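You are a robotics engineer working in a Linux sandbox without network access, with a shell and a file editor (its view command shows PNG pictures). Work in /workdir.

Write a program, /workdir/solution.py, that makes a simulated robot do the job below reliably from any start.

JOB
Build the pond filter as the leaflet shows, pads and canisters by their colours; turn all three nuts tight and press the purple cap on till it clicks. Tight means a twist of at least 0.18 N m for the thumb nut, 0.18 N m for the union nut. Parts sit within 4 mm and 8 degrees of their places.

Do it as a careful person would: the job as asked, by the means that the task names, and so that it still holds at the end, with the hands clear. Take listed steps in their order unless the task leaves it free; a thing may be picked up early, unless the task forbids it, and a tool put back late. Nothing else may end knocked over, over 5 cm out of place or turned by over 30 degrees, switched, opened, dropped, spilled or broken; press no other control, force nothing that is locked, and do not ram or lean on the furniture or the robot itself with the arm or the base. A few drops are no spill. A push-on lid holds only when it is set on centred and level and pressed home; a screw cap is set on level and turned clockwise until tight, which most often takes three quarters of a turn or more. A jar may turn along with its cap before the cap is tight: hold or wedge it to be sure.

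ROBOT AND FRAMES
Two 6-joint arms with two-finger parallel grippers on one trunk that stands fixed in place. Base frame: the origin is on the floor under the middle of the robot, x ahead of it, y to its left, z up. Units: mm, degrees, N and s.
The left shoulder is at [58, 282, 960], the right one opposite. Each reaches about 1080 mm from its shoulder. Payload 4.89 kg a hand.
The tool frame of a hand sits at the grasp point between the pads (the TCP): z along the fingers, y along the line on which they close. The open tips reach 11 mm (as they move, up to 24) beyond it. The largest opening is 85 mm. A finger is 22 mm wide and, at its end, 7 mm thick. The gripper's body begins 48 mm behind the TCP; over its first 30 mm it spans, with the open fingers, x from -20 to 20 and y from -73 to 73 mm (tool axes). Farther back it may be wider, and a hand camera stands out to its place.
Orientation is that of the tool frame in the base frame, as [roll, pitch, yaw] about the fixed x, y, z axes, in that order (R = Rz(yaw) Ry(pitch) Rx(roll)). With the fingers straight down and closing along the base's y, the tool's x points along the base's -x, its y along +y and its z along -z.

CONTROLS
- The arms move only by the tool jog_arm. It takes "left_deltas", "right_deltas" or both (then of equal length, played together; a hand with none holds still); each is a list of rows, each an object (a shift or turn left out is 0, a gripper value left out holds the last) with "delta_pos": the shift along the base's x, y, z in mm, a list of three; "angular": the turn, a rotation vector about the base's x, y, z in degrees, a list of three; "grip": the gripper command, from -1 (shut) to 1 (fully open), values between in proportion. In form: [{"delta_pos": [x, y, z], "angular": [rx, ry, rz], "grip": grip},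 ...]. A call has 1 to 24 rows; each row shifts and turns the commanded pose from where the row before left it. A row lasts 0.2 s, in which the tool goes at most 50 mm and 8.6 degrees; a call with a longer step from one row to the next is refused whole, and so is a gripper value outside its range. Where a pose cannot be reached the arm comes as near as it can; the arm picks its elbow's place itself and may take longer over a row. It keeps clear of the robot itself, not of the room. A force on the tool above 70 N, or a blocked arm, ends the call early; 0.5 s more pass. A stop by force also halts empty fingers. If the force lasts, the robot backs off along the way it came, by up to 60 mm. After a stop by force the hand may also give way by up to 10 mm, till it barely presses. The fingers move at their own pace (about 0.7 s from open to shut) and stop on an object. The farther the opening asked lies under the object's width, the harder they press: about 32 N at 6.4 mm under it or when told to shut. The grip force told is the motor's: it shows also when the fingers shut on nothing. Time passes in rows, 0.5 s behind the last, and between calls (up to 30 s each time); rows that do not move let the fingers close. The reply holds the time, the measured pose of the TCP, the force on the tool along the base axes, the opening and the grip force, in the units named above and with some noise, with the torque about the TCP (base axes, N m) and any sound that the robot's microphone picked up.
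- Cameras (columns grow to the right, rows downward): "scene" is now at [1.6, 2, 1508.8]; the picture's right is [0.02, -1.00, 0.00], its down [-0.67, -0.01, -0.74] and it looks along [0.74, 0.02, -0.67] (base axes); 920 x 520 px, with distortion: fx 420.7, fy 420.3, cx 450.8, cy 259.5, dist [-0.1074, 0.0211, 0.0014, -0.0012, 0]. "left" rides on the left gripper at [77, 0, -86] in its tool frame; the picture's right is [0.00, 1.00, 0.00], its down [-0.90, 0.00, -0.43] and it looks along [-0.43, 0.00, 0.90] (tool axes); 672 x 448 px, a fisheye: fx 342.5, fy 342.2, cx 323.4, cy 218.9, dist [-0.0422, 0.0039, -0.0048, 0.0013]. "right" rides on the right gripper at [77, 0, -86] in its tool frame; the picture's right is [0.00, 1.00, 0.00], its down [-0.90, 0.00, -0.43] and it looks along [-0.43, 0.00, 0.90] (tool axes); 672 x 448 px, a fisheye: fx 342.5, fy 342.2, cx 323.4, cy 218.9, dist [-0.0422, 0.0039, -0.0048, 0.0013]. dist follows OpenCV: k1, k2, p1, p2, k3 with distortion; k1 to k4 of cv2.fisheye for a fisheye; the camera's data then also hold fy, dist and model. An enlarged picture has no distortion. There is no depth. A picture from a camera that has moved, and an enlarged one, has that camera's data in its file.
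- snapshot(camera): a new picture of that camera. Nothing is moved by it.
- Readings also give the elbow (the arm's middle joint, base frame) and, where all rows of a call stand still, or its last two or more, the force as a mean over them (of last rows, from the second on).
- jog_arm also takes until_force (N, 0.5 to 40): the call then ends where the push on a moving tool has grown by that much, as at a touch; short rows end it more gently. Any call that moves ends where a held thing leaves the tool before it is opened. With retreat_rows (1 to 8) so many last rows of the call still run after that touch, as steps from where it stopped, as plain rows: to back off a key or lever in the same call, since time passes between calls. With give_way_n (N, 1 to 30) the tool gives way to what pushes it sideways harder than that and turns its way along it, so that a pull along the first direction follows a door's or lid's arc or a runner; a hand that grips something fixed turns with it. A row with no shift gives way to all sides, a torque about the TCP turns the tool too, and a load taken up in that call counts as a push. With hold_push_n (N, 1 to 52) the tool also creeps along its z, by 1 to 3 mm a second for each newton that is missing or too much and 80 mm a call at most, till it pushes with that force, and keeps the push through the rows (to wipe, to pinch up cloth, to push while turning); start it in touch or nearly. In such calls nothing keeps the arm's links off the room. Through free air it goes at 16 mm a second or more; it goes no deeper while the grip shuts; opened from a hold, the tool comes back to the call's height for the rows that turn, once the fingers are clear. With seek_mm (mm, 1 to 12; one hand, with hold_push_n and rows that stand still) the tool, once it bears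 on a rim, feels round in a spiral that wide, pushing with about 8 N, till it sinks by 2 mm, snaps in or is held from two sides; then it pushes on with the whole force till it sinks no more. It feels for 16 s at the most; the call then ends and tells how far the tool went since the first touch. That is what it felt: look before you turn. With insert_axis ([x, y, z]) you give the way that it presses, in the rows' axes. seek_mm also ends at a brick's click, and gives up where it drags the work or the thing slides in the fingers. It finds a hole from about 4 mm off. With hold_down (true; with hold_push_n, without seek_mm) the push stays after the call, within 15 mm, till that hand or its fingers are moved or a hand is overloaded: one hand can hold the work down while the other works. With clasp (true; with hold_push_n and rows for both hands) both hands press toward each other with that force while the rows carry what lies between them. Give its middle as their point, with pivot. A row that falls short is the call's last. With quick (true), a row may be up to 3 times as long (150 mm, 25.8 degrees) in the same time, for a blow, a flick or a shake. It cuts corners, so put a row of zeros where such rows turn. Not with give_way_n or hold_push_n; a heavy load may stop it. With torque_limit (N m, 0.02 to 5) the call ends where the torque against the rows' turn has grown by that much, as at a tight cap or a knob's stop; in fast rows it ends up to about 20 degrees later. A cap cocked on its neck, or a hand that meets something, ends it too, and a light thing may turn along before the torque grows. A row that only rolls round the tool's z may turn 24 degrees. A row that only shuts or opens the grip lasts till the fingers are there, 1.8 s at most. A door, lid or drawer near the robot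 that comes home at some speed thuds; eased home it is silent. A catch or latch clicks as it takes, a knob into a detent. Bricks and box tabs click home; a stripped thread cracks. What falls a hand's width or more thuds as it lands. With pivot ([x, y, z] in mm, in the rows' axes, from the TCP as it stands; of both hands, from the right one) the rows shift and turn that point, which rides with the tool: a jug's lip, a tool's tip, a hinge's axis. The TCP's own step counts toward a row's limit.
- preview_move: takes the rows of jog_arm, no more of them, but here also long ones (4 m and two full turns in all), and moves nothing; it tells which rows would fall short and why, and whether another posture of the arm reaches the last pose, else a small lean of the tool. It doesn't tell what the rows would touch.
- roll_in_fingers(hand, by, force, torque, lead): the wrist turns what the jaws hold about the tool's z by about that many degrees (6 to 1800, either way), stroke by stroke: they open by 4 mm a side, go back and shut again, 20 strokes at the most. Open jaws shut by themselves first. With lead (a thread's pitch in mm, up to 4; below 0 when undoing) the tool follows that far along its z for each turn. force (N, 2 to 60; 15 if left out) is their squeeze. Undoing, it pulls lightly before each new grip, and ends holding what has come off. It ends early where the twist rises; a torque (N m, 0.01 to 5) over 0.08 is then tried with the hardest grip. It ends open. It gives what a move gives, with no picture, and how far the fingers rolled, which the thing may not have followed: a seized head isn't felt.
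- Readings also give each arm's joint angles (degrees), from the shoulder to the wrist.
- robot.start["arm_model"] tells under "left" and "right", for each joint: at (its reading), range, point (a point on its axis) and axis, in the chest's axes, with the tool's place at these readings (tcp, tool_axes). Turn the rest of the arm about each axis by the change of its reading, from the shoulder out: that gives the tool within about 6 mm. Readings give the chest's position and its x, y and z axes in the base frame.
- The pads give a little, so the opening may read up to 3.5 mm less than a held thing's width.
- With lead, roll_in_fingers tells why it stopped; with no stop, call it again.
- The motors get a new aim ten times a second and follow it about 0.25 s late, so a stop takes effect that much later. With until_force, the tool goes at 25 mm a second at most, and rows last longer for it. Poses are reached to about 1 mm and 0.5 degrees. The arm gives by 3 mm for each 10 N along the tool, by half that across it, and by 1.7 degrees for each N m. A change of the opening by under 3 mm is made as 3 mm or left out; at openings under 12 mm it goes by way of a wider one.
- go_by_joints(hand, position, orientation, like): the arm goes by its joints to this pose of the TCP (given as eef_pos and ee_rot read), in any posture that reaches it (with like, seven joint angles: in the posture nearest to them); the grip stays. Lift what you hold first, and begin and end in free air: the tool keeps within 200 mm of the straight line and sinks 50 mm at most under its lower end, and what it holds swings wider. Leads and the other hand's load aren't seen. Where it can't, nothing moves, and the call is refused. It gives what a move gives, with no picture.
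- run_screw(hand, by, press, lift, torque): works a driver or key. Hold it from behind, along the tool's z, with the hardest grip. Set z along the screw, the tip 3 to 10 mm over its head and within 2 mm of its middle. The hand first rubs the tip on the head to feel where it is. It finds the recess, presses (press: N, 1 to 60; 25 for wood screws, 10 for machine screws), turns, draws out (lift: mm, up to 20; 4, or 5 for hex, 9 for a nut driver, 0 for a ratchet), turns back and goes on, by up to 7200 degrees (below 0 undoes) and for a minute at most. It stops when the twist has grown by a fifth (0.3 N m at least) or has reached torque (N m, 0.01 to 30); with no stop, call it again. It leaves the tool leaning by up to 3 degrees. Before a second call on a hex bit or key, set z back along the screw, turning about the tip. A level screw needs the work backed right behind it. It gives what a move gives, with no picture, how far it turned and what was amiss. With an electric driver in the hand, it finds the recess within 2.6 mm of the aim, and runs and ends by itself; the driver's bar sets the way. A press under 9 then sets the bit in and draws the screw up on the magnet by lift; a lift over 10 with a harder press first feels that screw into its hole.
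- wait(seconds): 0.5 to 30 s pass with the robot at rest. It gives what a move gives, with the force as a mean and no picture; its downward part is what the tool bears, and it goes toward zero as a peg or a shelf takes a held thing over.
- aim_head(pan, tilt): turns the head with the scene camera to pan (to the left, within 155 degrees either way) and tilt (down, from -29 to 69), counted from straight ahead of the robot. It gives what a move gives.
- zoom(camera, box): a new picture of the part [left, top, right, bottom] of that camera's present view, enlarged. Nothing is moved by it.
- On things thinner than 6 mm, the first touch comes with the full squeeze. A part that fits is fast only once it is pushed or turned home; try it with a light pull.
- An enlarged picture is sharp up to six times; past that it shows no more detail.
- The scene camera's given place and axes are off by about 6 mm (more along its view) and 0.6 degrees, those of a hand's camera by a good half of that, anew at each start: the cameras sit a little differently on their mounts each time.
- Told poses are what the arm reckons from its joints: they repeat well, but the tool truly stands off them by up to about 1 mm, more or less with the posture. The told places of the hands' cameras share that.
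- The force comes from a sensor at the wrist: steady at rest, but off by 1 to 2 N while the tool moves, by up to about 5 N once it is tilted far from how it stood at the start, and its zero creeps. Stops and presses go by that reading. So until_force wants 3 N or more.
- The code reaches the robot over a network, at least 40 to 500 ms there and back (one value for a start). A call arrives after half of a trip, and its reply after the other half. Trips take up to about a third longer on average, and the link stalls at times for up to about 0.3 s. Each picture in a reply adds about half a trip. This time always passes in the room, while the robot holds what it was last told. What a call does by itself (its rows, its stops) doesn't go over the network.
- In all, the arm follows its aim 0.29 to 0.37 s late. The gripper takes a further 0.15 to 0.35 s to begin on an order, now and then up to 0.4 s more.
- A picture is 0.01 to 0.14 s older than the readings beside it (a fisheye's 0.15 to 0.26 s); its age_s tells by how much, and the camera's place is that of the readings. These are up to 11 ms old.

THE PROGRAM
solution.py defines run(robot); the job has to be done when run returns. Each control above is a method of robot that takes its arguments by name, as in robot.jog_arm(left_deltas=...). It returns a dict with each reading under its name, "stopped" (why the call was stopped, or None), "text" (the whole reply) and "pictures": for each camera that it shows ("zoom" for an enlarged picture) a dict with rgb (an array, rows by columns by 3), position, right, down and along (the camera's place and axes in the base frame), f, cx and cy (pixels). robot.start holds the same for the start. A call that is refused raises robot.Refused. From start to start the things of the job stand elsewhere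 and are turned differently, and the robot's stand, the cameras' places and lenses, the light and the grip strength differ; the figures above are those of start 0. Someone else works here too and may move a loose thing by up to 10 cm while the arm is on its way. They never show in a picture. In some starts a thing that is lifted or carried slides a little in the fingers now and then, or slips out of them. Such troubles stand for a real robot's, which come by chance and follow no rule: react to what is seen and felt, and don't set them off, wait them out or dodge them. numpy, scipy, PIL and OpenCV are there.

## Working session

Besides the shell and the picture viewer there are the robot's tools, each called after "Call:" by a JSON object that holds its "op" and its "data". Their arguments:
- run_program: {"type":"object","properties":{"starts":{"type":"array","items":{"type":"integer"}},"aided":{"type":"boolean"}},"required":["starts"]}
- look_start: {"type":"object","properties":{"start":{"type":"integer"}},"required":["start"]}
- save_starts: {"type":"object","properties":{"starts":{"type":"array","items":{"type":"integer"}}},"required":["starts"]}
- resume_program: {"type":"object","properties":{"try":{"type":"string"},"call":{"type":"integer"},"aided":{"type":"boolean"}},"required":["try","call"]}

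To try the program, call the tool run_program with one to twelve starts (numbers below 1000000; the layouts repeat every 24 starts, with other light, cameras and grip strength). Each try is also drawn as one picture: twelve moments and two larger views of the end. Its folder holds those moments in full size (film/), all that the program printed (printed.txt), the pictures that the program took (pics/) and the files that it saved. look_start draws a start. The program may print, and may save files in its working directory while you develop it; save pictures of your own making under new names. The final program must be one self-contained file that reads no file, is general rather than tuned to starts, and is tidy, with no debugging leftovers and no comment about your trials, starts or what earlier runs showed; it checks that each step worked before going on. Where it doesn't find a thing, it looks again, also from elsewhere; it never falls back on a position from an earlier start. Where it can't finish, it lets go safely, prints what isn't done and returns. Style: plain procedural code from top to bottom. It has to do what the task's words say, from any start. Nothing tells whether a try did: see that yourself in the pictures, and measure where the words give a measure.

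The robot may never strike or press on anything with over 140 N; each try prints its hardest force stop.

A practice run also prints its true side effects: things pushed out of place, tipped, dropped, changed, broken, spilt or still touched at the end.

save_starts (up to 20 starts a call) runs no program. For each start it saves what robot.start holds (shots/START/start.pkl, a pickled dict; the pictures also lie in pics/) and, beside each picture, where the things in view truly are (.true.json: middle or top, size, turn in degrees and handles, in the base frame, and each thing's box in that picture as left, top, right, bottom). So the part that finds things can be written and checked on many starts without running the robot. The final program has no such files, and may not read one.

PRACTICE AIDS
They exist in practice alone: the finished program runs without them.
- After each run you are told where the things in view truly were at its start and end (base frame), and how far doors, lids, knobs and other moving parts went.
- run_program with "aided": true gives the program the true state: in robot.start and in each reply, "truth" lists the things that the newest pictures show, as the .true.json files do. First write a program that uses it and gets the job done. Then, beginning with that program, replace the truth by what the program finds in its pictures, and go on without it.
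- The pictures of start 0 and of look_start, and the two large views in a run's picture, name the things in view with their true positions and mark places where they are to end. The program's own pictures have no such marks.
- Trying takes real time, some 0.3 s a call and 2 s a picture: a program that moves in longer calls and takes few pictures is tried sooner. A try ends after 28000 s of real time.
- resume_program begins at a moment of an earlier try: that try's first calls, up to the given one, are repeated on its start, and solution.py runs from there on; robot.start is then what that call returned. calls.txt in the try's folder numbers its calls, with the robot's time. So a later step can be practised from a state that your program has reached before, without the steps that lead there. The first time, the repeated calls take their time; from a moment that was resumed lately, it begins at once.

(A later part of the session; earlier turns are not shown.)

View /workdir/pics/a.png

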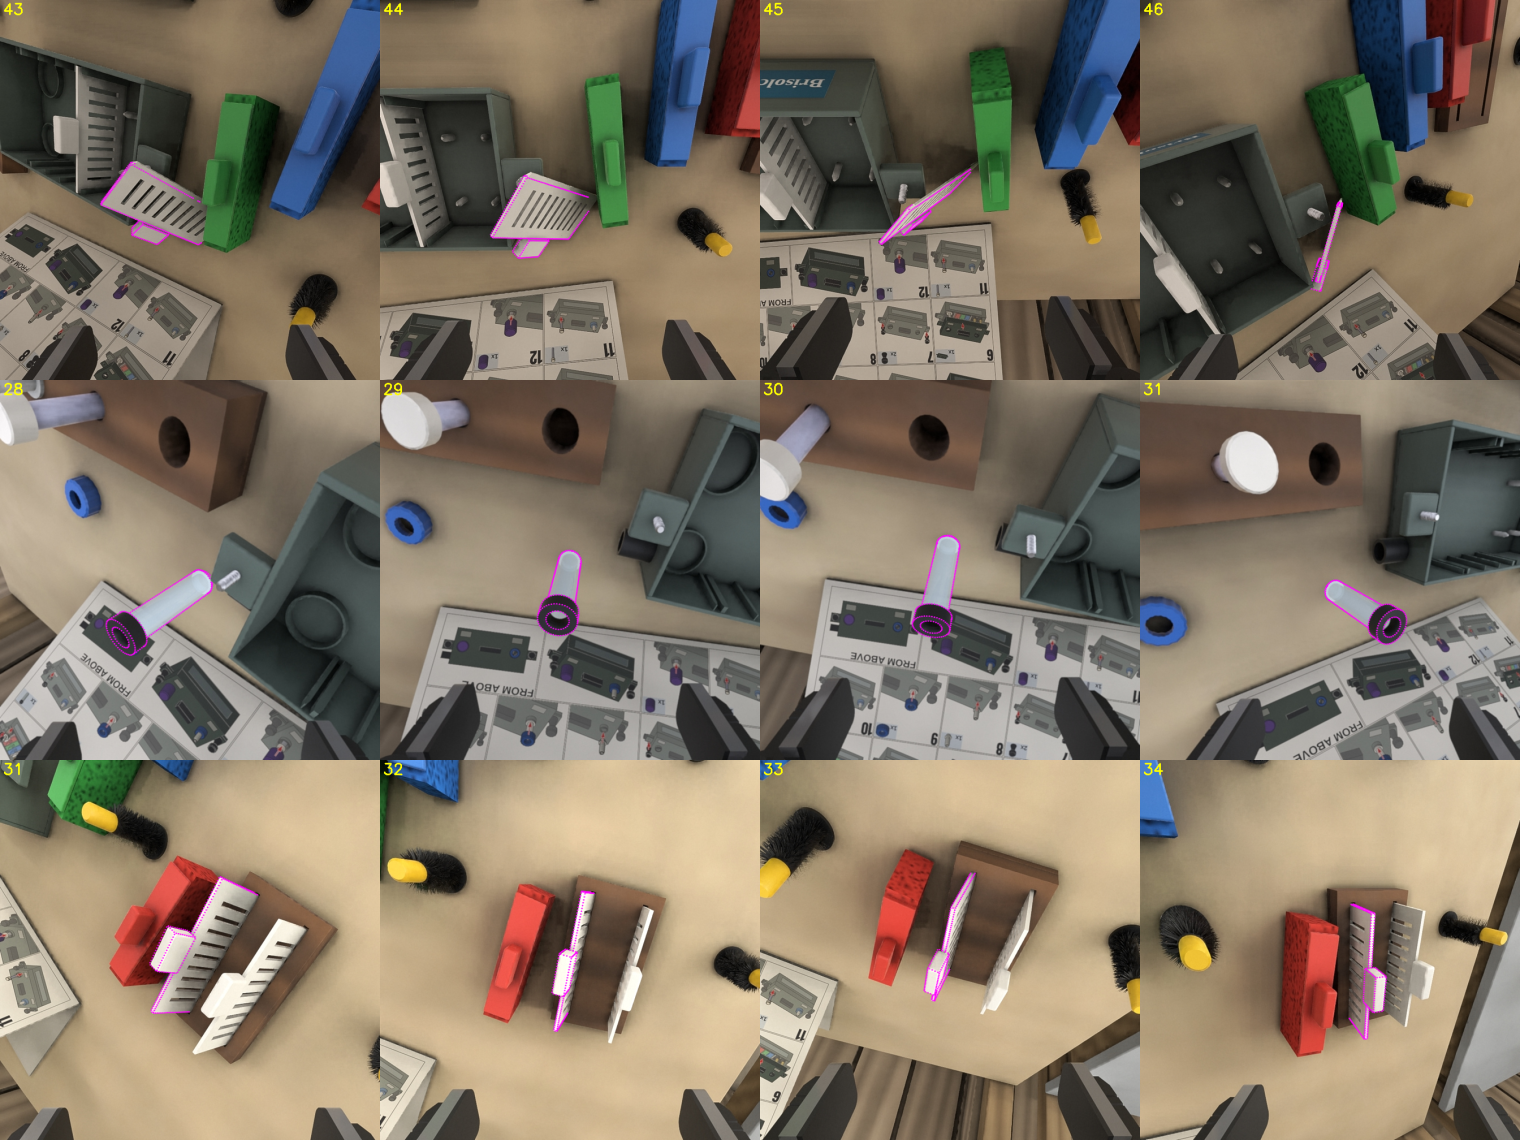

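```bash
cd /workdir && ls && wc -l src/*.py dev/*.py && cat build.sh && cat src/p1*.py src/p2*.py
```

```text
build.sh
dev
pics
pr.sh
resume.py
runs
shots
sm.sh
solution.py
src
start0
t1.py
t2.py
t3.py
t4.py
t5.py
t6.py
t7.py
   218 src/p1_shapes.py
   100 src/p2_arms.py
    63 src/p3_pictures.py
   111 src/p4_edges.py
   291 src/p5_search.py
   254 src/p6_planning.py
   182 src/p7_setup.py
   225 src/p8_handling.py
    80 src/p9_job.py
  1524 dev/S.py
    15 dev/drop.py
    28 dev/dv.py
    19 dev/e1.py
    11 dev/e10.py
    23 dev/e11.py
    21 dev/e2.py
    24 dev/e3.py
    31 dev/e4.py
    19 dev/e5.py
     5 dev/e6.py
     5 dev/e7.py
    12 dev/e8.py
    19 dev/e9.py
     8 dev/ed.py
    41 dev/f1.py
    22 dev/f2.py
    27 dev/f3.py
    42 dev/f4.py
    32 dev/f5.py
    35 dev/g1.py
    18 dev/g2.py
    25 dev/g3.py
    13 dev/g4.py
     9 dev/g5.py
    16 dev/g6.py
    26 dev/g7.py
     5 dev/go.py
    22 dev/h1.py
     9 dev/h2.py
    13 dev/h3.py
    17 dev/h4.py
    14 dev/h5.py
    12 dev/h6.py
    35 dev/h7.py
    11 dev/k1.py
    39 dev/lib0.py
    43 dev/lib1.py
    83 dev/log.py
     8 dev/mont.py
     7 dev/sc.py
     8 dev/show.py
     7 dev/tr.py
    99 dev/vis0.py
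  4026 total
#!/bin/sh
cd /workdir && cat src/p*.py $@ > solution.py && cat src/p*.py > dev/S.py
"""Builds the pond filter in the order of its leaflet.

Every part is described by a few simple solids. The head camera finds the parts by colour and
silhouette; a hand camera then measures each one by its edges, before it is taken, while it is
held and after it is seated. Lengths are in mm, angles in degrees and poses are 4 x 4 matrices
in the base frame. The dict `job` carries the robot and all that is known so far.
"""
from functools import cache

import cv2
import numpy as np
from numpy.linalg import inv, norm
from scipy import ndimage
from scipy.spatial.transform import Rotation


# ---------------------------------------------------------------- poses

def frame(shift=(0, 0, 0), turn=(0, 0, 0)):
    pose = np.eye(4)
    pose[:3, :3] = cv2.Rodrigues(np.radians(np.asarray(turn, float)))[0]
    pose[:3, 3] = shift
    return pose


def nudge(six):
    return frame(six[:3], six[3:6])


def raised(pose, height):
    return frame([0, 0, height]) @ pose


def placed(pose, points):
    return np.asarray(points, float) @ pose[:3, :3].T + pose[:3, 3]


def turn_between(start, end):
    return Rotation.from_matrix(end[:3, :3] @ start[:3, :3].T).as_rotvec(degrees=True)


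def unit(vector):
    return vector / (norm(vector, axis=-1, keepdims=True) + 1e-12)


def angle(one, other):
    return np.degrees(np.arccos(np.clip(np.dot(one, other), -1, 1)))


def heading(pose):
    return np.degrees(np.arctan2(-pose[0, 1], pose[1, 1]))


# ---------------------------------------------------------------- solids

def block(xs, ys, zs, colour=None, edges=True):
    """A cuboid between the given limits; with no thickness it is a printed rectangle."""
    low, high = np.sort(np.array([xs, ys, zs], float)).T
    corners = np.array([[x, y, z] for x in sorted(xs) for y in sorted(ys) for z in sorted(zs)], float)
    flat = sum(bit for bit, size in zip((4, 2, 1), high - low) if size == 0)
    lines = [(corners[i], corners[i | bit]) for bit in (1, 2, 4) for i in range(8)
             if edges and not (i | bit) & flat and not i & bit]
    return dict(colour=colour, corners=corners, lines=lines, round=None, volume=np.prod(high - low),
                normals=np.vstack([np.eye(3), -np.eye(3)]), offsets=np.r_[high, -low])


def drum(radii, zs, colour=None, at=(0, 0), edges=True):
    """An upright cylinder or cone; with no height it is the rim of a hole."""
    (r0, r1), (z0, z1) = np.broadcast_to(radii, 2), zs
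    steps = np.arange(24) * np.pi / 12
    spokes = np.c_[np.cos(steps), np.sin(steps), np.zeros(24)]
    corners = np.vstack([spokes * r0 + [*at, z0], spokes * r1 + [*at, z1]])
    sides = unit(spokes + [0, 0, (r0 - r1) / max(z1 - z0, 1e-6)])
    return dict(colour=colour, corners=corners, lines=[], round=(r0, r1, z0, z1, at) if edges else None,
                volume=np.pi * r0 * r1 * (z1 - z0), normals=np.vstack([sides, [0, 0, 1], [0, 0, -1]]),
                offsets=np.r_[(sides * corners[:24]).sum(1) - .009 * max(r0, r1), z1, -z0])


def shifted(solid, pose):
    """A block moved to another pose within its shape."""
    normals = solid['normals'] @ pose[:3, :3].T
    return dict(solid, corners=placed(pose, solid['corners']), normals=normals,
                lines=[tuple(placed(pose, line)) for line in solid['lines']],
                offsets=solid['offsets'] + normals @ pose[:3, 3])


def corners_of(shape):
    return np.vstack([solid['corners'] for solid in shape])


def middle_of(shape):
    return np.average([solid['corners'].mean(0) for solid in shape], 0, [solid['volume'] for solid in shape])


def surface_points(shape, step, grow=0):
    """Points spread over a shape's surface, or that much outside it."""
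    points = []
    for solid in shape:
        axes = [np.linspace(low - grow, high + grow, int((high - low + 2 * grow) / step) + 2)
                for low, high in zip(solid['corners'].min(0), solid['corners'].max(0))]
        grid = np.stack(np.meshgrid(*axes), -1).reshape(-1, 3)
        points.append(grid[abs(outside([solid], grid) - grow) < step / 2])
    return np.vstack(points)


def outside(shape, points):
    """About how far outside a shape the points lie; below zero for those inside."""
    return np.min([(points @ solid['normals'].T - solid['offsets']).max(1) for solid in shape], 0)


def outline(shape, eye, step):
    """Points along the edges and silhouette lines of a shape seen from eye, and their directions."""
    points, directions = [], []
    for solid in shape:
        lines = list(solid['lines'])
        if solid['round']:
            r0, r1, z0, z1, at = solid['round']
            for radius, z in {(r0, z0), (r1, z1)}:
                steps = np.linspace(0, 2 * np.pi, max(10, int(2 * np.pi * radius / step)), endpoint=False)
                points.append(np.c_[np.cos(steps), np.sin(steps), 0 * steps] * radius + [*at, z])
                directions.append(np.c_[-np.sin(steps), np.cos(steps), 0 * steps])
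            if z1 > z0:
                x, y, z = eye - [*at, z0]
                spread = np.arccos(np.clip((r0 + (r1 - r0) * z / (z1 - z0)) / np.hypot(x, y), -1, 1))
                for side in (np.arctan2(y, x) - spread, np.arctan2(y, x) + spread):
                    spoke = np.array([np.cos(side), np.sin(side), 0])
                    lines.append((spoke * r0 + [*at, z0], spoke * r1 + [*at, z1]))
        for start, end in lines:
            count = max(1, int(norm(end - start) / step))
            points.append(start + np.outer((np.arange(count) + .5) / count, end - start))
            directions.append(np.tile(unit(end - start), (count, 1)))
    return np.vstack(points), np.vstack(directions)


def hidden(points, eye, shape):
    """Which points the shape hides from eye, all in the shape's own frame."""
    covered = np.zeros(len(points), bool)
    for solid in shape:
        if solid['volume']:
            here = points @ solid['normals'].T - solid['offsets'] + .1
            there = solid['normals'] @ eye - solid['offsets'] + .1
            crossing = here / (here - there + 1e-12)
            enter = np.where(here > there, crossing, 0).max(1, initial=0)
            leave = np.where(here <= there, crossing, 1).min(1, initial=1)
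            covered |= enter < leave
    return covered


# ---------------------------------------------------------------- the kit
# A shape's origin is the middle of its foot. In the box and lid, y runs from the UV end to the IN end.

def pad_shape(colour):
    return [block((-56.5, 56.5), (-9, 9), (0, 5.7), colour, edges=False),
            block((-58.4, 58.4), (-12, 12), (5.7, 57.2), colour),
            block((-53, 53), (-12, 12), (57.2, 60.4), colour),
            block((-15.8, 15.8), (-4.9, 4.9), (60.4, 82), colour)]


def canister_shape(colour):
    return [drum((17, 19), (0, 3), colour), drum(19, (3, 56), colour), drum((19, 17), (56, 58), colour),
            drum(8, (58, 80.5), colour), drum((8, 6.5), (80.5, 82), colour)]


def box_shape():
    shape = [block((-64, 64), (-124, 124), (0, 6), 'slate', edges=False),
             dict(block((-64, 64), (-124, 124), (0, 65.4)), volume=0),
             block((-60, 60), (-120, 120), (65.4, 65.4)),
             block((26, 50), (-155, -124), (14, 38), edges=False)]
    for side in (1, -1):
        shape += [block((60 * side, 64 * side), (-124, 124), (0, 65.4), 'slate', edges=False),
                  block((-64, 64), (120 * side, 124 * side), (0, 65.4), 'slate', edges=False),
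                  block((-15.8, 15.8), (124 * side, 156.7 * side), (57, 65.4), 'slate'),
                  drum(2.8, (65.4, 82), 'white', (0, 141 * side)),
                  drum(3, (6, 23.5), at=(30 * side, 65)), drum(3, (6, 23.5), at=(30 * side, 101))]
    return shape + [block((-64, -64), (-100, 40), (17, 51.4), 'paper'), block((-64, -64), (40, 100), (17, 51.4))]


def lid_shape():
    shape = [block((-64, 64), (-124, 124), (0, 32.6), 'slate'),
             block((-8, 8), (-35, 35), (32.6, 58), 'black', edges=False),
             drum(12.3, (32.6, 45.1), 'slate', (0, 83)), drum(8.9, (45.1, 45.1), at=(0, 83)),
             drum(16, (32.6, 42.1), 'slate', (0, -92)), drum(12.6, (42.1, 42.1), at=(0, -92)),
             block((-54, -34), (65, 101), (32.6, 32.6), 'white'),
             block((-54, -34), (-110, -74), (32.6, 32.6), 'white')]
    for side in (1, -1):
        shape += [block((-15.8, 15.8), (124 * side, 156.7 * side), (0, 4.8), 'slate'),
                  drum(3.7, (4.8, 4.8), at=(0, 141 * side))]
    return shape


SHAPES = {
    'box': box_shape(),
    'lid': lid_shape(),
    'leaflet': [shifted(block((0, 3), (-212, 212), (1, 303), 'paper'), frame(turn=[0, 30, 0]))],
    'plate rack': [block((-70, 70), (-40, 40), (0, 19.6), 'wood')],
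    'tube rack': [block((-28, 28), (-100, 100), (0, 39.6), 'wood')],
    'plate': [block((-56.3, 56.3), (-1, 1), (0, 4.5), 'white', edges=False),
              block((-59, 59), (-1.5, 1.5), (4.5, 60.1), 'white'),
              block((-15.8, 15.8), (-4.8, 4.8), (60.1, 82), 'white')],
    'blue pad': pad_shape('blue'),
    'green pad': pad_shape('green'),
    'red pad': pad_shape('red'),
    'brush': [drum(15.5, (0, 3), 'black'), drum(13, (3, 55), 'black', edges=False), drum(7, (56, 80.7), 'yellow'),
              drum((7, 5.7), (80.7, 82), 'yellow')],
    'black canister': canister_shape('black'),
    'white canister': canister_shape('white'),
    'thumb nut': [drum((12, 7.8), (0, 16), 'black'), drum(7.8, (16, 30), 'black'), drum(4.9, (0, 0)),
                  drum((10.8, 13.7), (30, 33), 'black'), drum(13.7, (33, 45), 'black'),
                  drum((13.7, 11.8), (45, 47), 'black')],
    'hose tail': [drum((6.8, 8), (0, 1.5), 'white'), drum(8, (1.5, 11), 'white'), drum(12.2, (11, 14), 'white'),
                  drum(8, (14, 43), 'white'), drum((8, 6.8), (43, 51), 'white'), drum(4.9, (51, 51))],
    'union nut': [drum(17.7, (0, 16), 'blue'), drum((17.7, 15.7), (16, 18), 'blue'), drum(8.7, (18, 18)),
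                  drum(16, (0, 0))],
    'sleeve': [drum((8, 11.5), (0, 5.5), 'white'), drum(11.5, (5.5, 92), 'white'),
               drum(15.4, (92, 104), 'black'), drum(8.9, (104, 104))],
    'lamp': [drum((3.9, 6.5), (0, 4.3), 'white'), drum(6.5, (4.3, 85), 'white'), drum(10.9, (85, 101), 'white')],
    'cap': [drum(20, (0, 41), 'purple'), drum((20, 17), (41, 44), 'purple'), drum(18.3, (0, 0))],
}


# ---------------------------------------------------------------- the arms

SIDES = {'left': 1, 'right': -1}
OTHER = {'left': 'right', 'right': 'left'}
SHOULDER = np.array([60, 420, 960.])
WRIST_BACK, WRIST_LINK, WRIST_ASIDE = 242, 100, 134
UPPER_ARM, FOREARM = 425, 392
FULL_STRETCH, FULL_ROLL = 812, 168
OPEN = 85
UP = np.array([0, 0, 1.])


def tip_reach(opening):
    """How far the fingertips stand beyond the TCP."""
    return np.sqrt(57.15 ** 2 - (opening / 2 - 5.6) ** 2) - 33


def arm_axes(hand, wrist, pointing):
    """The directions along and across the arm's plane, and that of the link ahead of the forearm."""
    x, y, _ = wrist - SHOULDER * [1, SIDES[hand], 1]
    swing = np.arctan2(y, x) + SIDES[hand] * np.arcsin(min(1, WRIST_ASIDE / np.hypot(x, y)))
    cos, sin = np.cos(swing), np.sin(swing)
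    link = np.array([-pointing[2] * cos, -pointing[2] * sin, pointing[0] * cos + pointing[1] * sin])
    return np.array([cos, sin, 0]), np.array([-sin, cos, 0]), link / np.sqrt(link @ link)


def posture(hand, tool):
    """How far the arm is stretched and how far its last joint is rolled at a pose of the tool."""
    wrist = tool[:3, 3] - WRIST_BACK * tool[:3, 2]
    along, _, link = arm_axes(hand, wrist, tool[:3, 2])
    reach = wrist - WRIST_LINK * link - SHOULDER * [1, SIDES[hand], 1]
    return np.hypot(reach @ along, reach[2]), np.degrees(np.arctan2(link @ tool[:3, 1], -link @ tool[:3, 0]))


def reachable(hand, tool, spare=0):
    stretch, roll = posture(hand, tool)
    return stretch <= FULL_STRETCH - spare and abs(roll) <= FULL_ROLL - spare


def tool_at(hand, point, pointing, roll):
    """The tool's pose at a point, drawn back toward the shoulder if that is out of reach."""
    tool, pointing = frame(point), unit(np.asarray(pointing, float))
    for _ in range(6):
        along, _, link = arm_axes(hand, tool[:3, 3] - WRIST_BACK * pointing, pointing)
        tool[:3, :3] = np.c_[-link, np.cross(link, pointing), pointing] @ frame(turn=[0, 0, roll])[:3, :3]
        excess = posture(hand, tool)[0] - FULL_STRETCH
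        if excess < .05:
            break
        tool[:3, 3] -= along * excess
    return tool


def call(job, control, **arguments):
    reply = getattr(job['robot'], control)(**arguments)
    if 'left_eef_pos' in reply:
        job['reading'] = reply
    job['heard'] += str(reply.get('heard', ''))
    return reply


def tool_now(job, hand):
    tool = frame(job['reading'][hand + '_eef_pos'] + SIDES[hand] * job['offset'])
    tool[:3, :3] = Rotation.from_euler('xyz', job['reading'][hand + '_ee_rot'], degrees=True).as_matrix()
    return tool


def opening_now(job, hand):
    return job['reading'][hand + '_width']


def follow(job, hand, path, opening=None, pace=45, rest=0, **options):
    """Sets the fingers, then jogs the tool through the poses of path. True if it got to the end unhindered.

    Rows are steps in tenths of a mm from the last aim, which is read anew whenever the arm has come to rest.
    """
    rows = [] if opening is None else [{'grip': float(np.clip(2 * opening / OPEN - 1, -1, 1))}]
    last = job['aim'][hand]
    for goal in path:
        shift, turn = goal[:3, 3] - last[:3, 3], turn_between(last, goal)
        count = int(max(norm(shift) / pace, norm(turn) / (23 if options.get('quick') else 8.4))) + 1
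        places = np.linspace(last[:3, 3], goal[:3, 3], count + 1).round(1)
        rows += [{'delta_pos': step.tolist(), 'angular': (turn / count).tolist()} for step in np.diff(places, axis=0)]
        last = goal
    rows += [{}] * rest
    job['aim'][hand] = last
    for first in range(0, len(rows), 24):
        reply = call(job, 'jog_arm', **{hand + '_deltas': rows[first:first + 24]}, **options)
        if reply['stopped'] or 'out of reach' in reply['text']:
            job['aim'][hand] = tool_now(job, hand)
            return False
    if rest > 2:
        job['aim'][hand] = tool_now(job, hand)
    return True


def set_fingers(job, hand, opening):
    follow(job, hand, [], opening)
    return opening_now(job, hand)
```

```bash
cd /workdir && cat src/p3*.py src/p4*.py
```

```text
# ---------------------------------------------------------------- pictures

CAMERA_MOUNT = frame([76.8, 0, -85.9], [0, -25.47, 0]) @ frame(turn=[0, 0, 90])
WRIST = [block((20, 95), (-16, 16), (-123, -83)), drum(45, (-290, -190))]


def camera_pose(picture):
    pose = frame(picture['position'])
    pose[:3, :3] = Rotation.from_matrix(np.c_[picture['right'], picture['down'], picture['along']]).as_matrix()
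    return pose


def lens_pixels(lens, seen):
    """Where points given in a camera's frame lie in its plain, distorted picture."""
    off_axis = np.maximum(np.hypot(seen[:, 0], seen[:, 1]), 1e-6)
    if lens['model'] == 'fisheye':
        radius = np.minimum(np.arctan2(off_axis, seen[:, 2]), .8)
    else:
        radius = off_axis / np.maximum(seen[:, 2], 1)
    radius = radius * (1 + lens['dist'][0] * radius ** 2 + lens['dist'][1] * radius ** 4)
    return seen[:, :2] * (radius / off_axis)[:, None] * lens['f'] + [lens['cx'], lens['cy']]


def pixels(view, seen):
    """Where points given in a camera's frame lie in one of its enlarged pictures."""
    return seen[..., :2] / np.maximum(seen[..., 2:], 1) * view['f'] + view['centre']


def gripper_shape(opening):
    """The gripper without its camera and the wrist, in the tool's frame."""
    tip, gap = tip_reach(opening), opening / 2
    shape = [block((-20, 20), (-43, 43), (-98, -48)), drum(39, (-190, -98)),
             block((-56, -32), (-18, 18), (-123, -83))]
    for side in (1, -1):
        shape += [block((-11, 11), (side * gap, side * (gap + 7)), (tip - 38, tip - 2)),
                  block((-9, 9), (side * gap, side * (gap + 7)), (tip - 2, tip)),
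                  block((-8, 8), (side * (gap + 7), side * (gap + 13.5)), (tip - 42, tip - 6)),
                  block((-14, 14), (side * gap, side * (gap + 16)), (tip - 50, tip - 37)),
                  block((-15, 15), (side * gap, side * (gap + 34)), (tip - 62, tip - 43)),
                  block((-19, 19), (side * gap / 2, side * (gap / 2 + 56)), (-55, tip - 60)),
                  block((-20, 20), (side * 43, side * 73), (-95, -55))]
    return shape


def look(job, camera, points):
    """An enlarged picture that takes in the given points, with the camera's calibrated pose."""
    lens = job['lens'][camera]
    tool, opening = (tool_now(job, camera), opening_now(job, camera)) if camera in SIDES else (np.eye(4), 0)
    view = dict(camera=camera, tool=tool, opening=opening, pose=tool @ job['mount'][camera], blinds=[
        (gripper_shape(opening_now(job, hand) + grow) + WRIST * (hand != camera), tool_now(job, hand) @ frame([1, 0, 1]))
        for hand in SIDES for grow in (-1, 3)])
    spots = lens_pixels(lens, placed(inv(view['pose']), points))
    size = np.array(lens['rgb'].shape[1::-1])
    low = np.clip(np.floor(spots.min(0)), 0, size - 24)
    high = np.clip(np.ceil(spots.max(0)), low + 24, size)
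    picture = call(job, 'zoom', camera=camera, box=[int(edge) for edge in (*low, *high)])['pictures']['zoom']
    return dict(view, rgb=picture['rgb'], f=picture['f'], centre=np.array([picture['cx'], picture['cy']]))


def around(points, margin):
    return np.vstack([points + margin * axis for axis in np.vstack([np.eye(3), -np.eye(3)])])


# ---------------------------------------------------------------- measuring by edges

SAMPLES = np.arange(-16, 17)


def in_sight(view, seen):
    """Which points, given in the camera's frame, are in the picture and not covered by a blind."""
    spots = pixels(view, seen)
    clear = (seen[:, 2] > 20) & (spots > 5).all(1) & (spots < np.array(view['rgb'].shape[1::-1]) - 6).all(1)
    for shape, pose in view['blinds']:
        local = inv(pose) @ view['pose']
        extent = pixels(view, placed(inv(local), corners_of(shape)))
        near = clear & ((spots > extent.min(0)) & (spots < extent.max(0))).all(1)
        if near.any():
            clear[near] = ~hidden(placed(local, seen[near]), local[:3, 3], shape)
    return clear


def probe(view, shape, seen, guess, reach):
    """Scans the picture across the visible outline of a shape, up to reach on either side.

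    For each outline point it gives the place and clarity of the edges met, how the point moves
    with the guess, and the noise to be expected, all counted in steps of the scan.
    """
    pose = seen(guess)
    eye = inv(pose)[:3, 3]
    points, directions = outline(shape, eye, 1 + np.ptp(corners_of(shape)) / 80)
    keep = in_sight(view, placed(pose, points)) & ~hidden(points, eye, shape)
    if keep.sum() < 8:
        return None
    points, spots = points[keep], pixels(view, placed(pose, points[keep]))
    along = unit(pixels(view, placed(pose, points + .1 * directions[keep])) - spots)
    across = along[:, ::-1] * [1, -1]
    scale = view['f'] / np.median(placed(pose, points)[:, 2])
    stride = max(.5, reach * scale / 16)
    scan = spots[:, None] + stride * np.arange(-18, 19)[:, None] * across[:, None]
    (left, top), (right, bottom) = np.maximum(scan.min((0, 1)).astype(int) - 9, 0), scan.max((0, 1)).astype(int) + 9
    soft = cv2.GaussianBlur(view['rgb'][top:bottom, left:right].astype(np.float32), (0, 0), max(1, .8 * stride))
    scan -= [left, top]
    colours = np.mean([cv2.remap(soft, (scan + shift * along[:, None]).astype(np.float32), None, cv2.INTER_CUBIC,
                                 borderMode=cv2.BORDER_REPLICATE) for shift in (-2, 0, 2)], 0)
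    change = norm(colours[:, 2:] - colours[:, :-2], axis=2) / (colours[:, 1:-1].mean(2) + 40) / min(2 * stride, 2.5)
    before, clarity, after = change[:, :-2], change[:, 1:-1], change[:, 2:]
    places = SAMPLES + np.clip(.5 * (before - after) / np.minimum(before - 2 * clarity + after, -1e-9), -1, 1)
    clarity = clarity * ((clarity >= before) & (clarity > after) & (clarity > .02))
    slopes = np.stack([((pixels(view, placed(seen(guess + step), points)) - spots) * across).sum(1)
                       for step in .001 * np.eye(len(guess))], 1) / .001 / stride
    return places, clarity, slopes, np.full(len(points), np.hypot(.8, .3 * scale) / stride)


def fit(sightings, spread, reach):
    """Finds the corrections, expected within spread, that lay outlines onto the edges in pictures.

    A sighting is a view, a shape, and a function from the corrections to the shape's pose in the
    camera's frame. It also gives the share of the outlines that lies on edges in the end.
    """
    spread = np.asarray(spread, float)
    guess, share = np.zeros(len(spread)), 0
    for stage, width in enumerate(np.geomspace(reach, 2, 5)):
        scans = [scan for scan in (probe(*sighting, guess, width) for sighting in sightings) if scan]
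        if not scans:
            return guess, 0
        places, clarity, slopes, noise = (np.concatenate(column) for column in zip(*scans))
        rows, step = np.arange(len(noise)), np.zeros(len(spread))
        if stage == 0 and len(spread) <= 9:
            step = boldest_step(clarity, slopes, spread)
        independent = min(.3, 20 * 3 ** stage / len(noise))
        for window in (6, 5, 4, 3, 2.5, 2):
            window = np.maximum(window, 1.5 * noise)
            misses = places - (slopes @ step)[:, None]
            chosen = (np.sqrt(clarity) * np.exp(-.5 * (misses / window[:, None]) ** 2)).argmax(1)
            miss, trust = misses[rows, chosen], np.minimum(clarity[rows, chosen] / .08, 1)
            weighted = slopes.T * (independent * trust / (1 + (miss / window) ** 2) ** 2 / (window / 1.5) ** 2)
            step += np.linalg.solve(weighted @ slopes + np.diag(spread ** -2),
                                    weighted @ miss - (guess + step) / spread ** 2)
        guess, share = guess + step, np.mean(trust * (abs(miss) < 1.5 * noise))
    return guess, share


def boldest_step(clarity, slopes, spread):
    """Of many corrections drawn from spread, the one that brings the most outline near to edges."""
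    draws = np.random.default_rng(0).normal(size=(1500, len(spread))) * spread
    draws[0] = 0
    best = np.zeros((1, len(spread)))
    for size, blur in ((1, 1.5), (.3, 1), (.1, .8)):
        merit = cv2.GaussianBlur(np.sqrt(np.minimum(clarity, .3)), (9, 1), blur)
        merit[:, [0, -1]] = merit.mean()
        steps = np.resize(best, draws.shape) + size * draws
        columns = np.clip(steps @ slopes.T + 16.5, 0, 32).astype(int)
        worth = merit[np.arange(len(merit)), columns].mean(1) * np.exp(-.01 * ((steps / spread) ** 2).sum(1))
        best = steps[np.argsort(-worth)[:10]]
    return best[0]


def measure(views, shape, pose, spread, axes=None, reach=8):
    """Refines a shape's pose, which may be off by spread along and about the axes of a frame.

    Three more values in spread tell by how much the first view's own place may be off.
    """
    if axes is None:
        axes = frame(placed(pose, middle_of(shape)))
    local = inv(axes) @ pose

    def sighting(view):
        base, unsure = inv(view['pose']) @ axes, view is views[0] and len(spread) > 6
        return view, shape, lambda guess: base @ frame(guess[:3] - (guess[6:] if unsure else 0), guess[3:6]) @ local

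    best, share = fit([sighting(view) for view in views], spread, reach)
    return axes @ nudge(best) @ local, share
```

```bash
cd /workdir && cat src/p5*.py
```

```text
# ---------------------------------------------------------------- finding by colour

# Brightness, redness and blueness (logarithms, relative to the table top), and their spreads.
COLOURS = {
    'table': ([-.05, 0, 0], [.25, .03, .04]),
    'slate': ([-.6, -.21, .11], [.4, .04, .04]),
    'white': ([.1, -.09, .15], [.35, .04, .06]),
    'black': ([-1.3, -.09, .16], [.4, .045, .06]),
    'wood': ([-.75, .15, -.05], [.3, .05, .06]),
    'blue': ([-.6, -.7, .66], [.5, .18, .15]),
    'green': ([-.7, -.8, -.45], [.5, .2, .17]),
    'red': ([-.7, .85, .04], [.5, .2, .13]),
    'yellow': ([-.15, .1, -.8], [.4, .08, .22]),
    'purple': ([-.5, .35, .8], [.5, .15, .2]),
}
WORK_AREA = block((580, 1300), (-800, 800), (0, 0))['corners']
SLOTS = {
    'plate': ('plate rack', [(0, y, 6) for y in (-24, 24)]),
    'lamp': ('tube rack', [(0, y, 6) for y in (-68, 0, 68)]),
    'sleeve': ('tube rack', [(0, y, 6) for y in (-68, 68)]),
    'hose tail': ('tube rack', [(0, y, 29) for y in (-68, 68)]),
}
FIXTURES = ('box', 'leaflet', 'plate rack', 'tube rack')


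def is_round(kind):
    return all(len(solid['corners']) > 8 for solid in SHAPES[kind])


def resting(kind, tip):
    """A part on a flat top at the origin, tipped about its x by roughly that angle."""
    poses = [frame(turn=[tip + extra, 0, 0]) for extra in (np.arange(-14, 14, .5) if tip % 180 else [0])]
    poses = [raised(pose, -placed(pose, corners_of(SHAPES[kind]))[:, 2].min()) for pose in poses]
    return min(poses, key=lambda pose: placed(pose, middle_of(SHAPES[kind]))[2])


def stances(kind, tip):
    if kind in ('box', 'leaflet'):
        turns = range(-30, 31, 5)
    elif tip == 0 and is_round(kind):
        turns = [0]
    else:
        turns = range(0, 360, 15) if tip else range(0, 360 if kind == 'lid' else 180, 10)
    rest = resting(kind, tip)
    return [frame(turn=[0, 0, turn]) @ rest for turn in turns]


def patches(view, shape, pose):
    """The colour and the outline in the picture of each solid."""
    seen = inv(view['pose']) @ pose
    return [(solid['colour'], cv2.convexHull(pixels(view, placed(seen, solid['corners'])).astype(np.float32)))
            for solid in shape]


def silhouette(view, shape, pose):
    mask = np.zeros(view['rgb'].shape[:2], np.uint8)
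    for _, hull in patches(view, shape, pose):
        cv2.fillConvexPoly(mask, np.round(hull).astype(np.int32), 1)
    return cv2.dilate(mask, np.ones((5, 5), np.uint8)) > 0


def rays_through(view, spots):
    spots = np.atleast_2d(spots)
    return np.c_[(spots - view['centre']) / view['f'], np.ones(len(spots))] @ view['pose'][:3, :3].T


def on_level(view, spots, height):
    """The points at a height that are seen at the given pixels."""
    rays, eye = rays_through(view, spots), view['pose'][:3, 3]
    return eye + rays * (height - eye[2]) / np.minimum(rays[:, 2:], -1e-3)


def in_work_area(points):
    return ((points > WORK_AREA.min(0)) & (points < WORK_AREA.max(0)))[:, :2].all(1)


def pixel_grid(view, step):
    rows, columns = view['rgb'].shape[:2]
    return np.mgrid[step // 2:columns:step, step // 2:rows:step].reshape(2, -1).T


def colour_maps(view, table, things):
    """For each colour, how likely each pixel shows it."""
    logs = np.log(cv2.GaussianBlur(view['rgb'].astype(np.float32), (0, 0), .8) + 12)
    tones = np.dstack([logs.mean(2), logs[..., 0] - logs[..., 1], logs[..., 2] - logs[..., 1]])
    blind = np.any([silhouette(view, shape, pose) for shape, pose in view['blinds'] + [([], np.eye(4))]], 0)
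    covered = np.any([blind] + [silhouette(view, SHAPES[thing['kind']], thing['pose']) for thing in things], 0)
    grid = pixel_grid(view, 5)
    columns, rows = grid[in_work_area(on_level(view, grid, table)) & ~covered[grid[:, 1], grid[:, 0]]].T
    samples = tones[rows, columns] if len(rows) > 50 else tones.reshape(-1, 3)
    for _ in range(2):
        distance = norm((samples - np.median(samples, 0)) / COLOURS['table'][1], axis=1)
        samples = samples[distance <= np.percentile(distance, 70)]
    tones -= np.median(samples, 0)
    maps = {name: (1 + (((tones - mean) / spread) ** 2).sum(2, dtype=np.float32) / 6) ** -5
            for name, (mean, spread) in COLOURS.items()}
    total = sum(maps.values()) + 2e-4
    maps = {name: likely / total * ~blind for name, likely in maps.items()}
    maps['paper'] = maps['white'] + .5 * maps['slate']
    maps['known'] = blind.astype(np.float32)
    return maps


def colours_of(kind):
    return {solid['colour'] for solid in SHAPES[kind]} - {None}


def explain(view, maps, thing):
    """Takes a known thing out of the colour maps."""
    mask, colours = silhouette(view, SHAPES[thing['kind']], thing['pose']), colours_of(thing['kind'])
    for colour in colours | {'paper'} | ({'white', 'black', 'slate'} if 'paper' in colours else set()):
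        maps[colour][mask] = 0
    maps['known'][mask] = 1


def match(view, maps, shape, pose, slack):
    """Slides a shape's coloured silhouette by up to slack pixels; gives the best merit and its pose."""
    parts = [(colour, hull) for colour, hull in patches(view, shape, pose) if colour]
    spots = np.vstack([hull[:, 0] for _, hull in parts])
    low, size = spots.min(0).astype(int) - 5, np.ptp(spots, axis=0).astype(int) + 11
    if size.max() > 700:
        return 0, pose
    colours = sorted({colour for colour, _ in parts})
    canvas = np.zeros(size[::-1], np.uint8)
    for colour, hull in parts:
        cv2.fillConvexPoly(canvas, np.round(16 * (hull - low)).astype(np.int32), 1 + colours.index(colour), shift=4)
    shift = np.c_[np.eye(2), slack - low]
    near = {name: cv2.warpAffine(maps[name], shift, size + 2 * slack, flags=cv2.INTER_NEAREST)
            for name in colours + ['table', 'known']}
    areas = [(canvas == 1 + index).astype(np.float32) for index in range(len(colours))]
    roots = np.sqrt([area.sum() + 1 for area in areas])
    filled = [cv2.matchTemplate(near[colour] - near['table'], area, cv2.TM_CCORR) / root ** 2
              for colour, area, root in zip(colours, areas, roots)]
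    inside = np.minimum(np.average(filled, 0, roots), .1 + 2 * np.min(filled, 0))
    ring = ((cv2.dilate(canvas, np.ones((9, 9), np.uint8)) > 0) & (canvas == 0)).astype(np.float32)
    setting = np.maximum(near['table'], .8 * near['known']) - near[colours[roots.argmax()]]
    merit = inside * (.5 + .5 * cv2.matchTemplate(setting, ring, cv2.TM_CCORR) / ring.sum())
    _, best, _, spot = cv2.minMaxLoc(merit)
    middle = placed(pose, middle_of(shape))
    moved = on_level(view, pixels(view, placed(inv(view['pose']), middle)) + spot - slack, middle[2])
    return best * in_work_area(moved)[0], frame(moved[0] - middle) @ pose


def search(view, maps, table, kind, tip):
    """The best merits and poses for a thing of this kind anywhere on the table."""
    shape, step = SHAPES[kind], int(view['f'] / 8)
    colour = max((solid for solid in shape if solid['colour']), key=lambda solid: solid['volume'])['colour']
    poses = stances(kind, tip)
    grid = pixel_grid(view, step)
    middles = on_level(view, grid, table + placed(poses[0], middle_of(shape))[2])
    amounts = cv2.blur(maps[colour], (step, step))[grid[:, 1], grid[:, 0]] * step ** 2
    needed = sum(solid['volume'] for solid in shape) ** (2 / 3) * (view['f'] / norm(middles - view['pose'][:3, 3], axis=1)) ** 2
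    found = [(0, poses[0])]
    for middle in middles[(amounts > .2 * needed) & in_work_area(middles + [50, 0, 0])]:
        found += [match(view, maps, shape, frame(middle - placed(pose, middle_of(shape))) @ pose, step // 2 + 2)
                  for pose in poses]
    return [match(view, maps, shape, pose, 4) for _, pose in best_of(found, 12)]


def best_of(results, count):
    return sorted(results, key=lambda result: -result[0])[:count]


def among(view, things):
    """The view with these things as further blinds."""
    return dict(view, blinds=view['blinds'] + [(SHAPES[thing['kind']], thing['pose']) for thing in things])


def survey(views, table, things, kinds):
    """Adds to things those of the listed kinds that the first view shows; the others help to measure."""
    maps = colour_maps(views[0], table, things)
    for thing in things:
        explain(views[0], maps, thing)
    for kind in kinds:
        rack, slots = SLOTS.get(kind, (None, []))
        usual = 90 if kind == 'thumb nut' else 0
        slack = 1.5 + np.ptp(corners_of(SHAPES[kind])) / 70
        found = [(0, None)]
        for odds, tip in ((2, None), (1, usual), (.6, 90 - usual)):
            if tip is None:
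                matches = [match(views[0], maps, SHAPES[kind], thing['pose'] @ frame(slot), 1)
                           for thing in things if thing['kind'] == rack for slot in slots]
            elif found[0][0] < .5 * odds and not (tip and kind in FIXTURES + ('lid',)):
                matches = search(views[0], maps, table, kind, tip)
            else:
                break
            for merit, pose in best_of(matches, 4):
                if merit > .1:
                    pose, share = measure([among(view, things) for view in views], SHAPES[kind], pose,
                                          [slack, slack, .01, .01, .01, 4], reach=4 * slack)
                    found = best_of(found + [(odds * np.sqrt(merit) * share ** 2, pose)], 1)
        if found[0][0] > .12:
            things.append(dict(kind=kind, pose=found[0][1], seated=False))
            explain(views[0], maps, things[-1])


# ---------------------------------------------------------------- finding a part in any pose

CELL, CELLS = 4, np.array([100, 100, 48])


def halved(view):
    return dict(view, rgb=cv2.resize(view['rgb'], None, fx=.5, fy=.5, interpolation=cv2.INTER_AREA),
                f=view['f'] / 2, centre=(view['centre'] - .5) / 2)


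def rendering(view, things):
    """For each pixel, the depth and the colour of the nearest known thing or blind."""
    depth, colour = np.full(view['rgb'].shape[:2], np.inf), np.full(view['rgb'].shape[:2], 'table', 'U6')
    for shape, pose in among(view, things)['blinds']:
        eye = placed(inv(pose), view['pose'][:3, 3])
        for solid in shape:
            if solid['volume'] or solid['colour']:
                rows, columns = silhouette(view, [solid], pose).nonzero()
                slopes = rays_through(view, np.c_[columns, rows]) @ pose[:3, :3] @ solid['normals'].T + 1e-9
                crossing = (solid['offsets'] - solid['normals'] @ eye) / slopes
                enter, leave = np.where(slopes < 0, crossing, 0).max(1), np.where(slopes > 0, crossing, np.inf).min(1)
                hit = enter < np.minimum(leave, depth[rows, columns]) + .5
                depth[rows[hit], columns[hit]] = enter[hit]
                colour[rows[hit], columns[hit]] = solid['colour'] or 'paper'
    return depth, colour


def votes(view, table, things, kind):
    """For each pixel, how much it speaks for a further thing of this kind, and up to what depth."""
    maps, (depth, expected) = colour_maps(view, table, things), rendering(view, things)
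    colours = colours_of(kind)
    alike = cv2.dilate(np.isin(expected, [*colours, 'paper']).astype(np.uint8), np.ones((3, 3), np.uint8))
    return np.minimum(3 * sum(maps[colour] for colour in colours) - 1.5, 1 - .9 * alike), depth


def occupancy(views, table, things, kind, corner):
    """For each cell of a grid, how well the views agree that it is part of a thing of this kind."""
    points = corner + CELL * np.indices(CELLS).reshape(3, -1).T
    total, sights = np.zeros((2, len(points)))
    for view in map(halved, views):
        vote, depth = votes(view, table, things, kind)
        seen = placed(inv(view['pose']), points)
        spots = pixels(view, seen).round().astype(int)
        columns, rows = np.clip(spots, 0, np.array(vote.shape[::-1]) - 1).T
        visible = (columns == spots[:, 0]) & (rows == spots[:, 1]) & (seen[:, 2] < depth[rows, columns])
        total += visible * vote[rows, columns]
        sights += visible
    return np.clip((total - .6) / (sights + .6), -.5, 1).reshape(CELLS)


def free_poses(views, table, things, kind, place):
    """The likeliest poses near a place for a thing of this kind, which may lie or lean in any way."""
    shape, random = SHAPES[kind], np.random.default_rng(0)
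    corner = np.array([*(place[:2] - CELL * CELLS[:2] / 2), table - CELL])
    filled = occupancy(views, table, things, kind, corner)
    filled[..., 0] = -1
    filled, cells = ndimage.gaussian_filter(filled, .6), np.argwhere(filled > .3)
    if len(cells) < 30:
        return []
    cloud = random.uniform(corners_of(shape).min(0) - 11, corners_of(shape).max(0) + 11, (20000, 3))
    gaps, middle = outside(shape, cloud), middle_of(shape)
    body, shell = cloud[gaps < 0][:150] - middle, cloud[abs(gaps - 8) < 3][:150] - middle

    def merit(spots, turns):
        points = np.vstack([body, shell]) @ turns.as_matrix().transpose(0, 2, 1) + spots[:, None] - corner
        values = filled[tuple(np.clip(points / CELL + .5, 0, CELLS - 1).astype(int).T)]
        return values[:150].mean(0) - .4 * values[150:].mean(0)

    spots, turns = corner + CELL * random.choice(cells, 6000), Rotation.from_quat(random.normal(size=(6000, 4)))
    best = np.argsort(-merit(spots, turns))[:80]
    for size in np.geomspace(20, 1.5, 24):
        steps = random.normal(size=(len(best) * 40, 6)) * size
        steps[::40] = 0
        spots = spots[best.repeat(40)] + .35 * steps[:, :3]
        turns = Rotation.from_rotvec(steps[:, 3:], degrees=True) * turns[best.repeat(40)]
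        merits = merit(spots, turns)
        best = merits.reshape(-1, 40).argmax(1) + 40 * np.arange(len(best))
    poses = []
    for index in sorted(best[merits[best] > max(.2, .6 * merits.max())], key=lambda index: -merits[index]):
        pose = frame(spots[index], turns[index].as_rotvec(degrees=True)) @ frame(-middle)
        if all(outside(shape, placed(inv(other) @ pose, corners_of(shape))).max() > 5 for other in poses):
            poses.append(pose)
    return poses[:6]


def scour(views, table, things, kind, place):
    """The share and the pose of the best fit near a place for a thing of this kind."""
    shape, poses = SHAPES[kind], free_poses(views, table, things, kind, place)
    views, height = [among(view, things) for view in views], corners_of(shape)[:, 2].max()
    reverse = frame([0, 0, height], [180, 0, 0]) if is_round(kind) else frame(turn=[0, 0, 180])
    fits = [measure(views, shape, pose @ flip, [3, 3, 3, 6, 6, 6], reach=14)[::-1]
            for pose in poses for flip in (np.eye(4), reverse)]
    return best_of([(0, None)] + fits, 1)[0]
```

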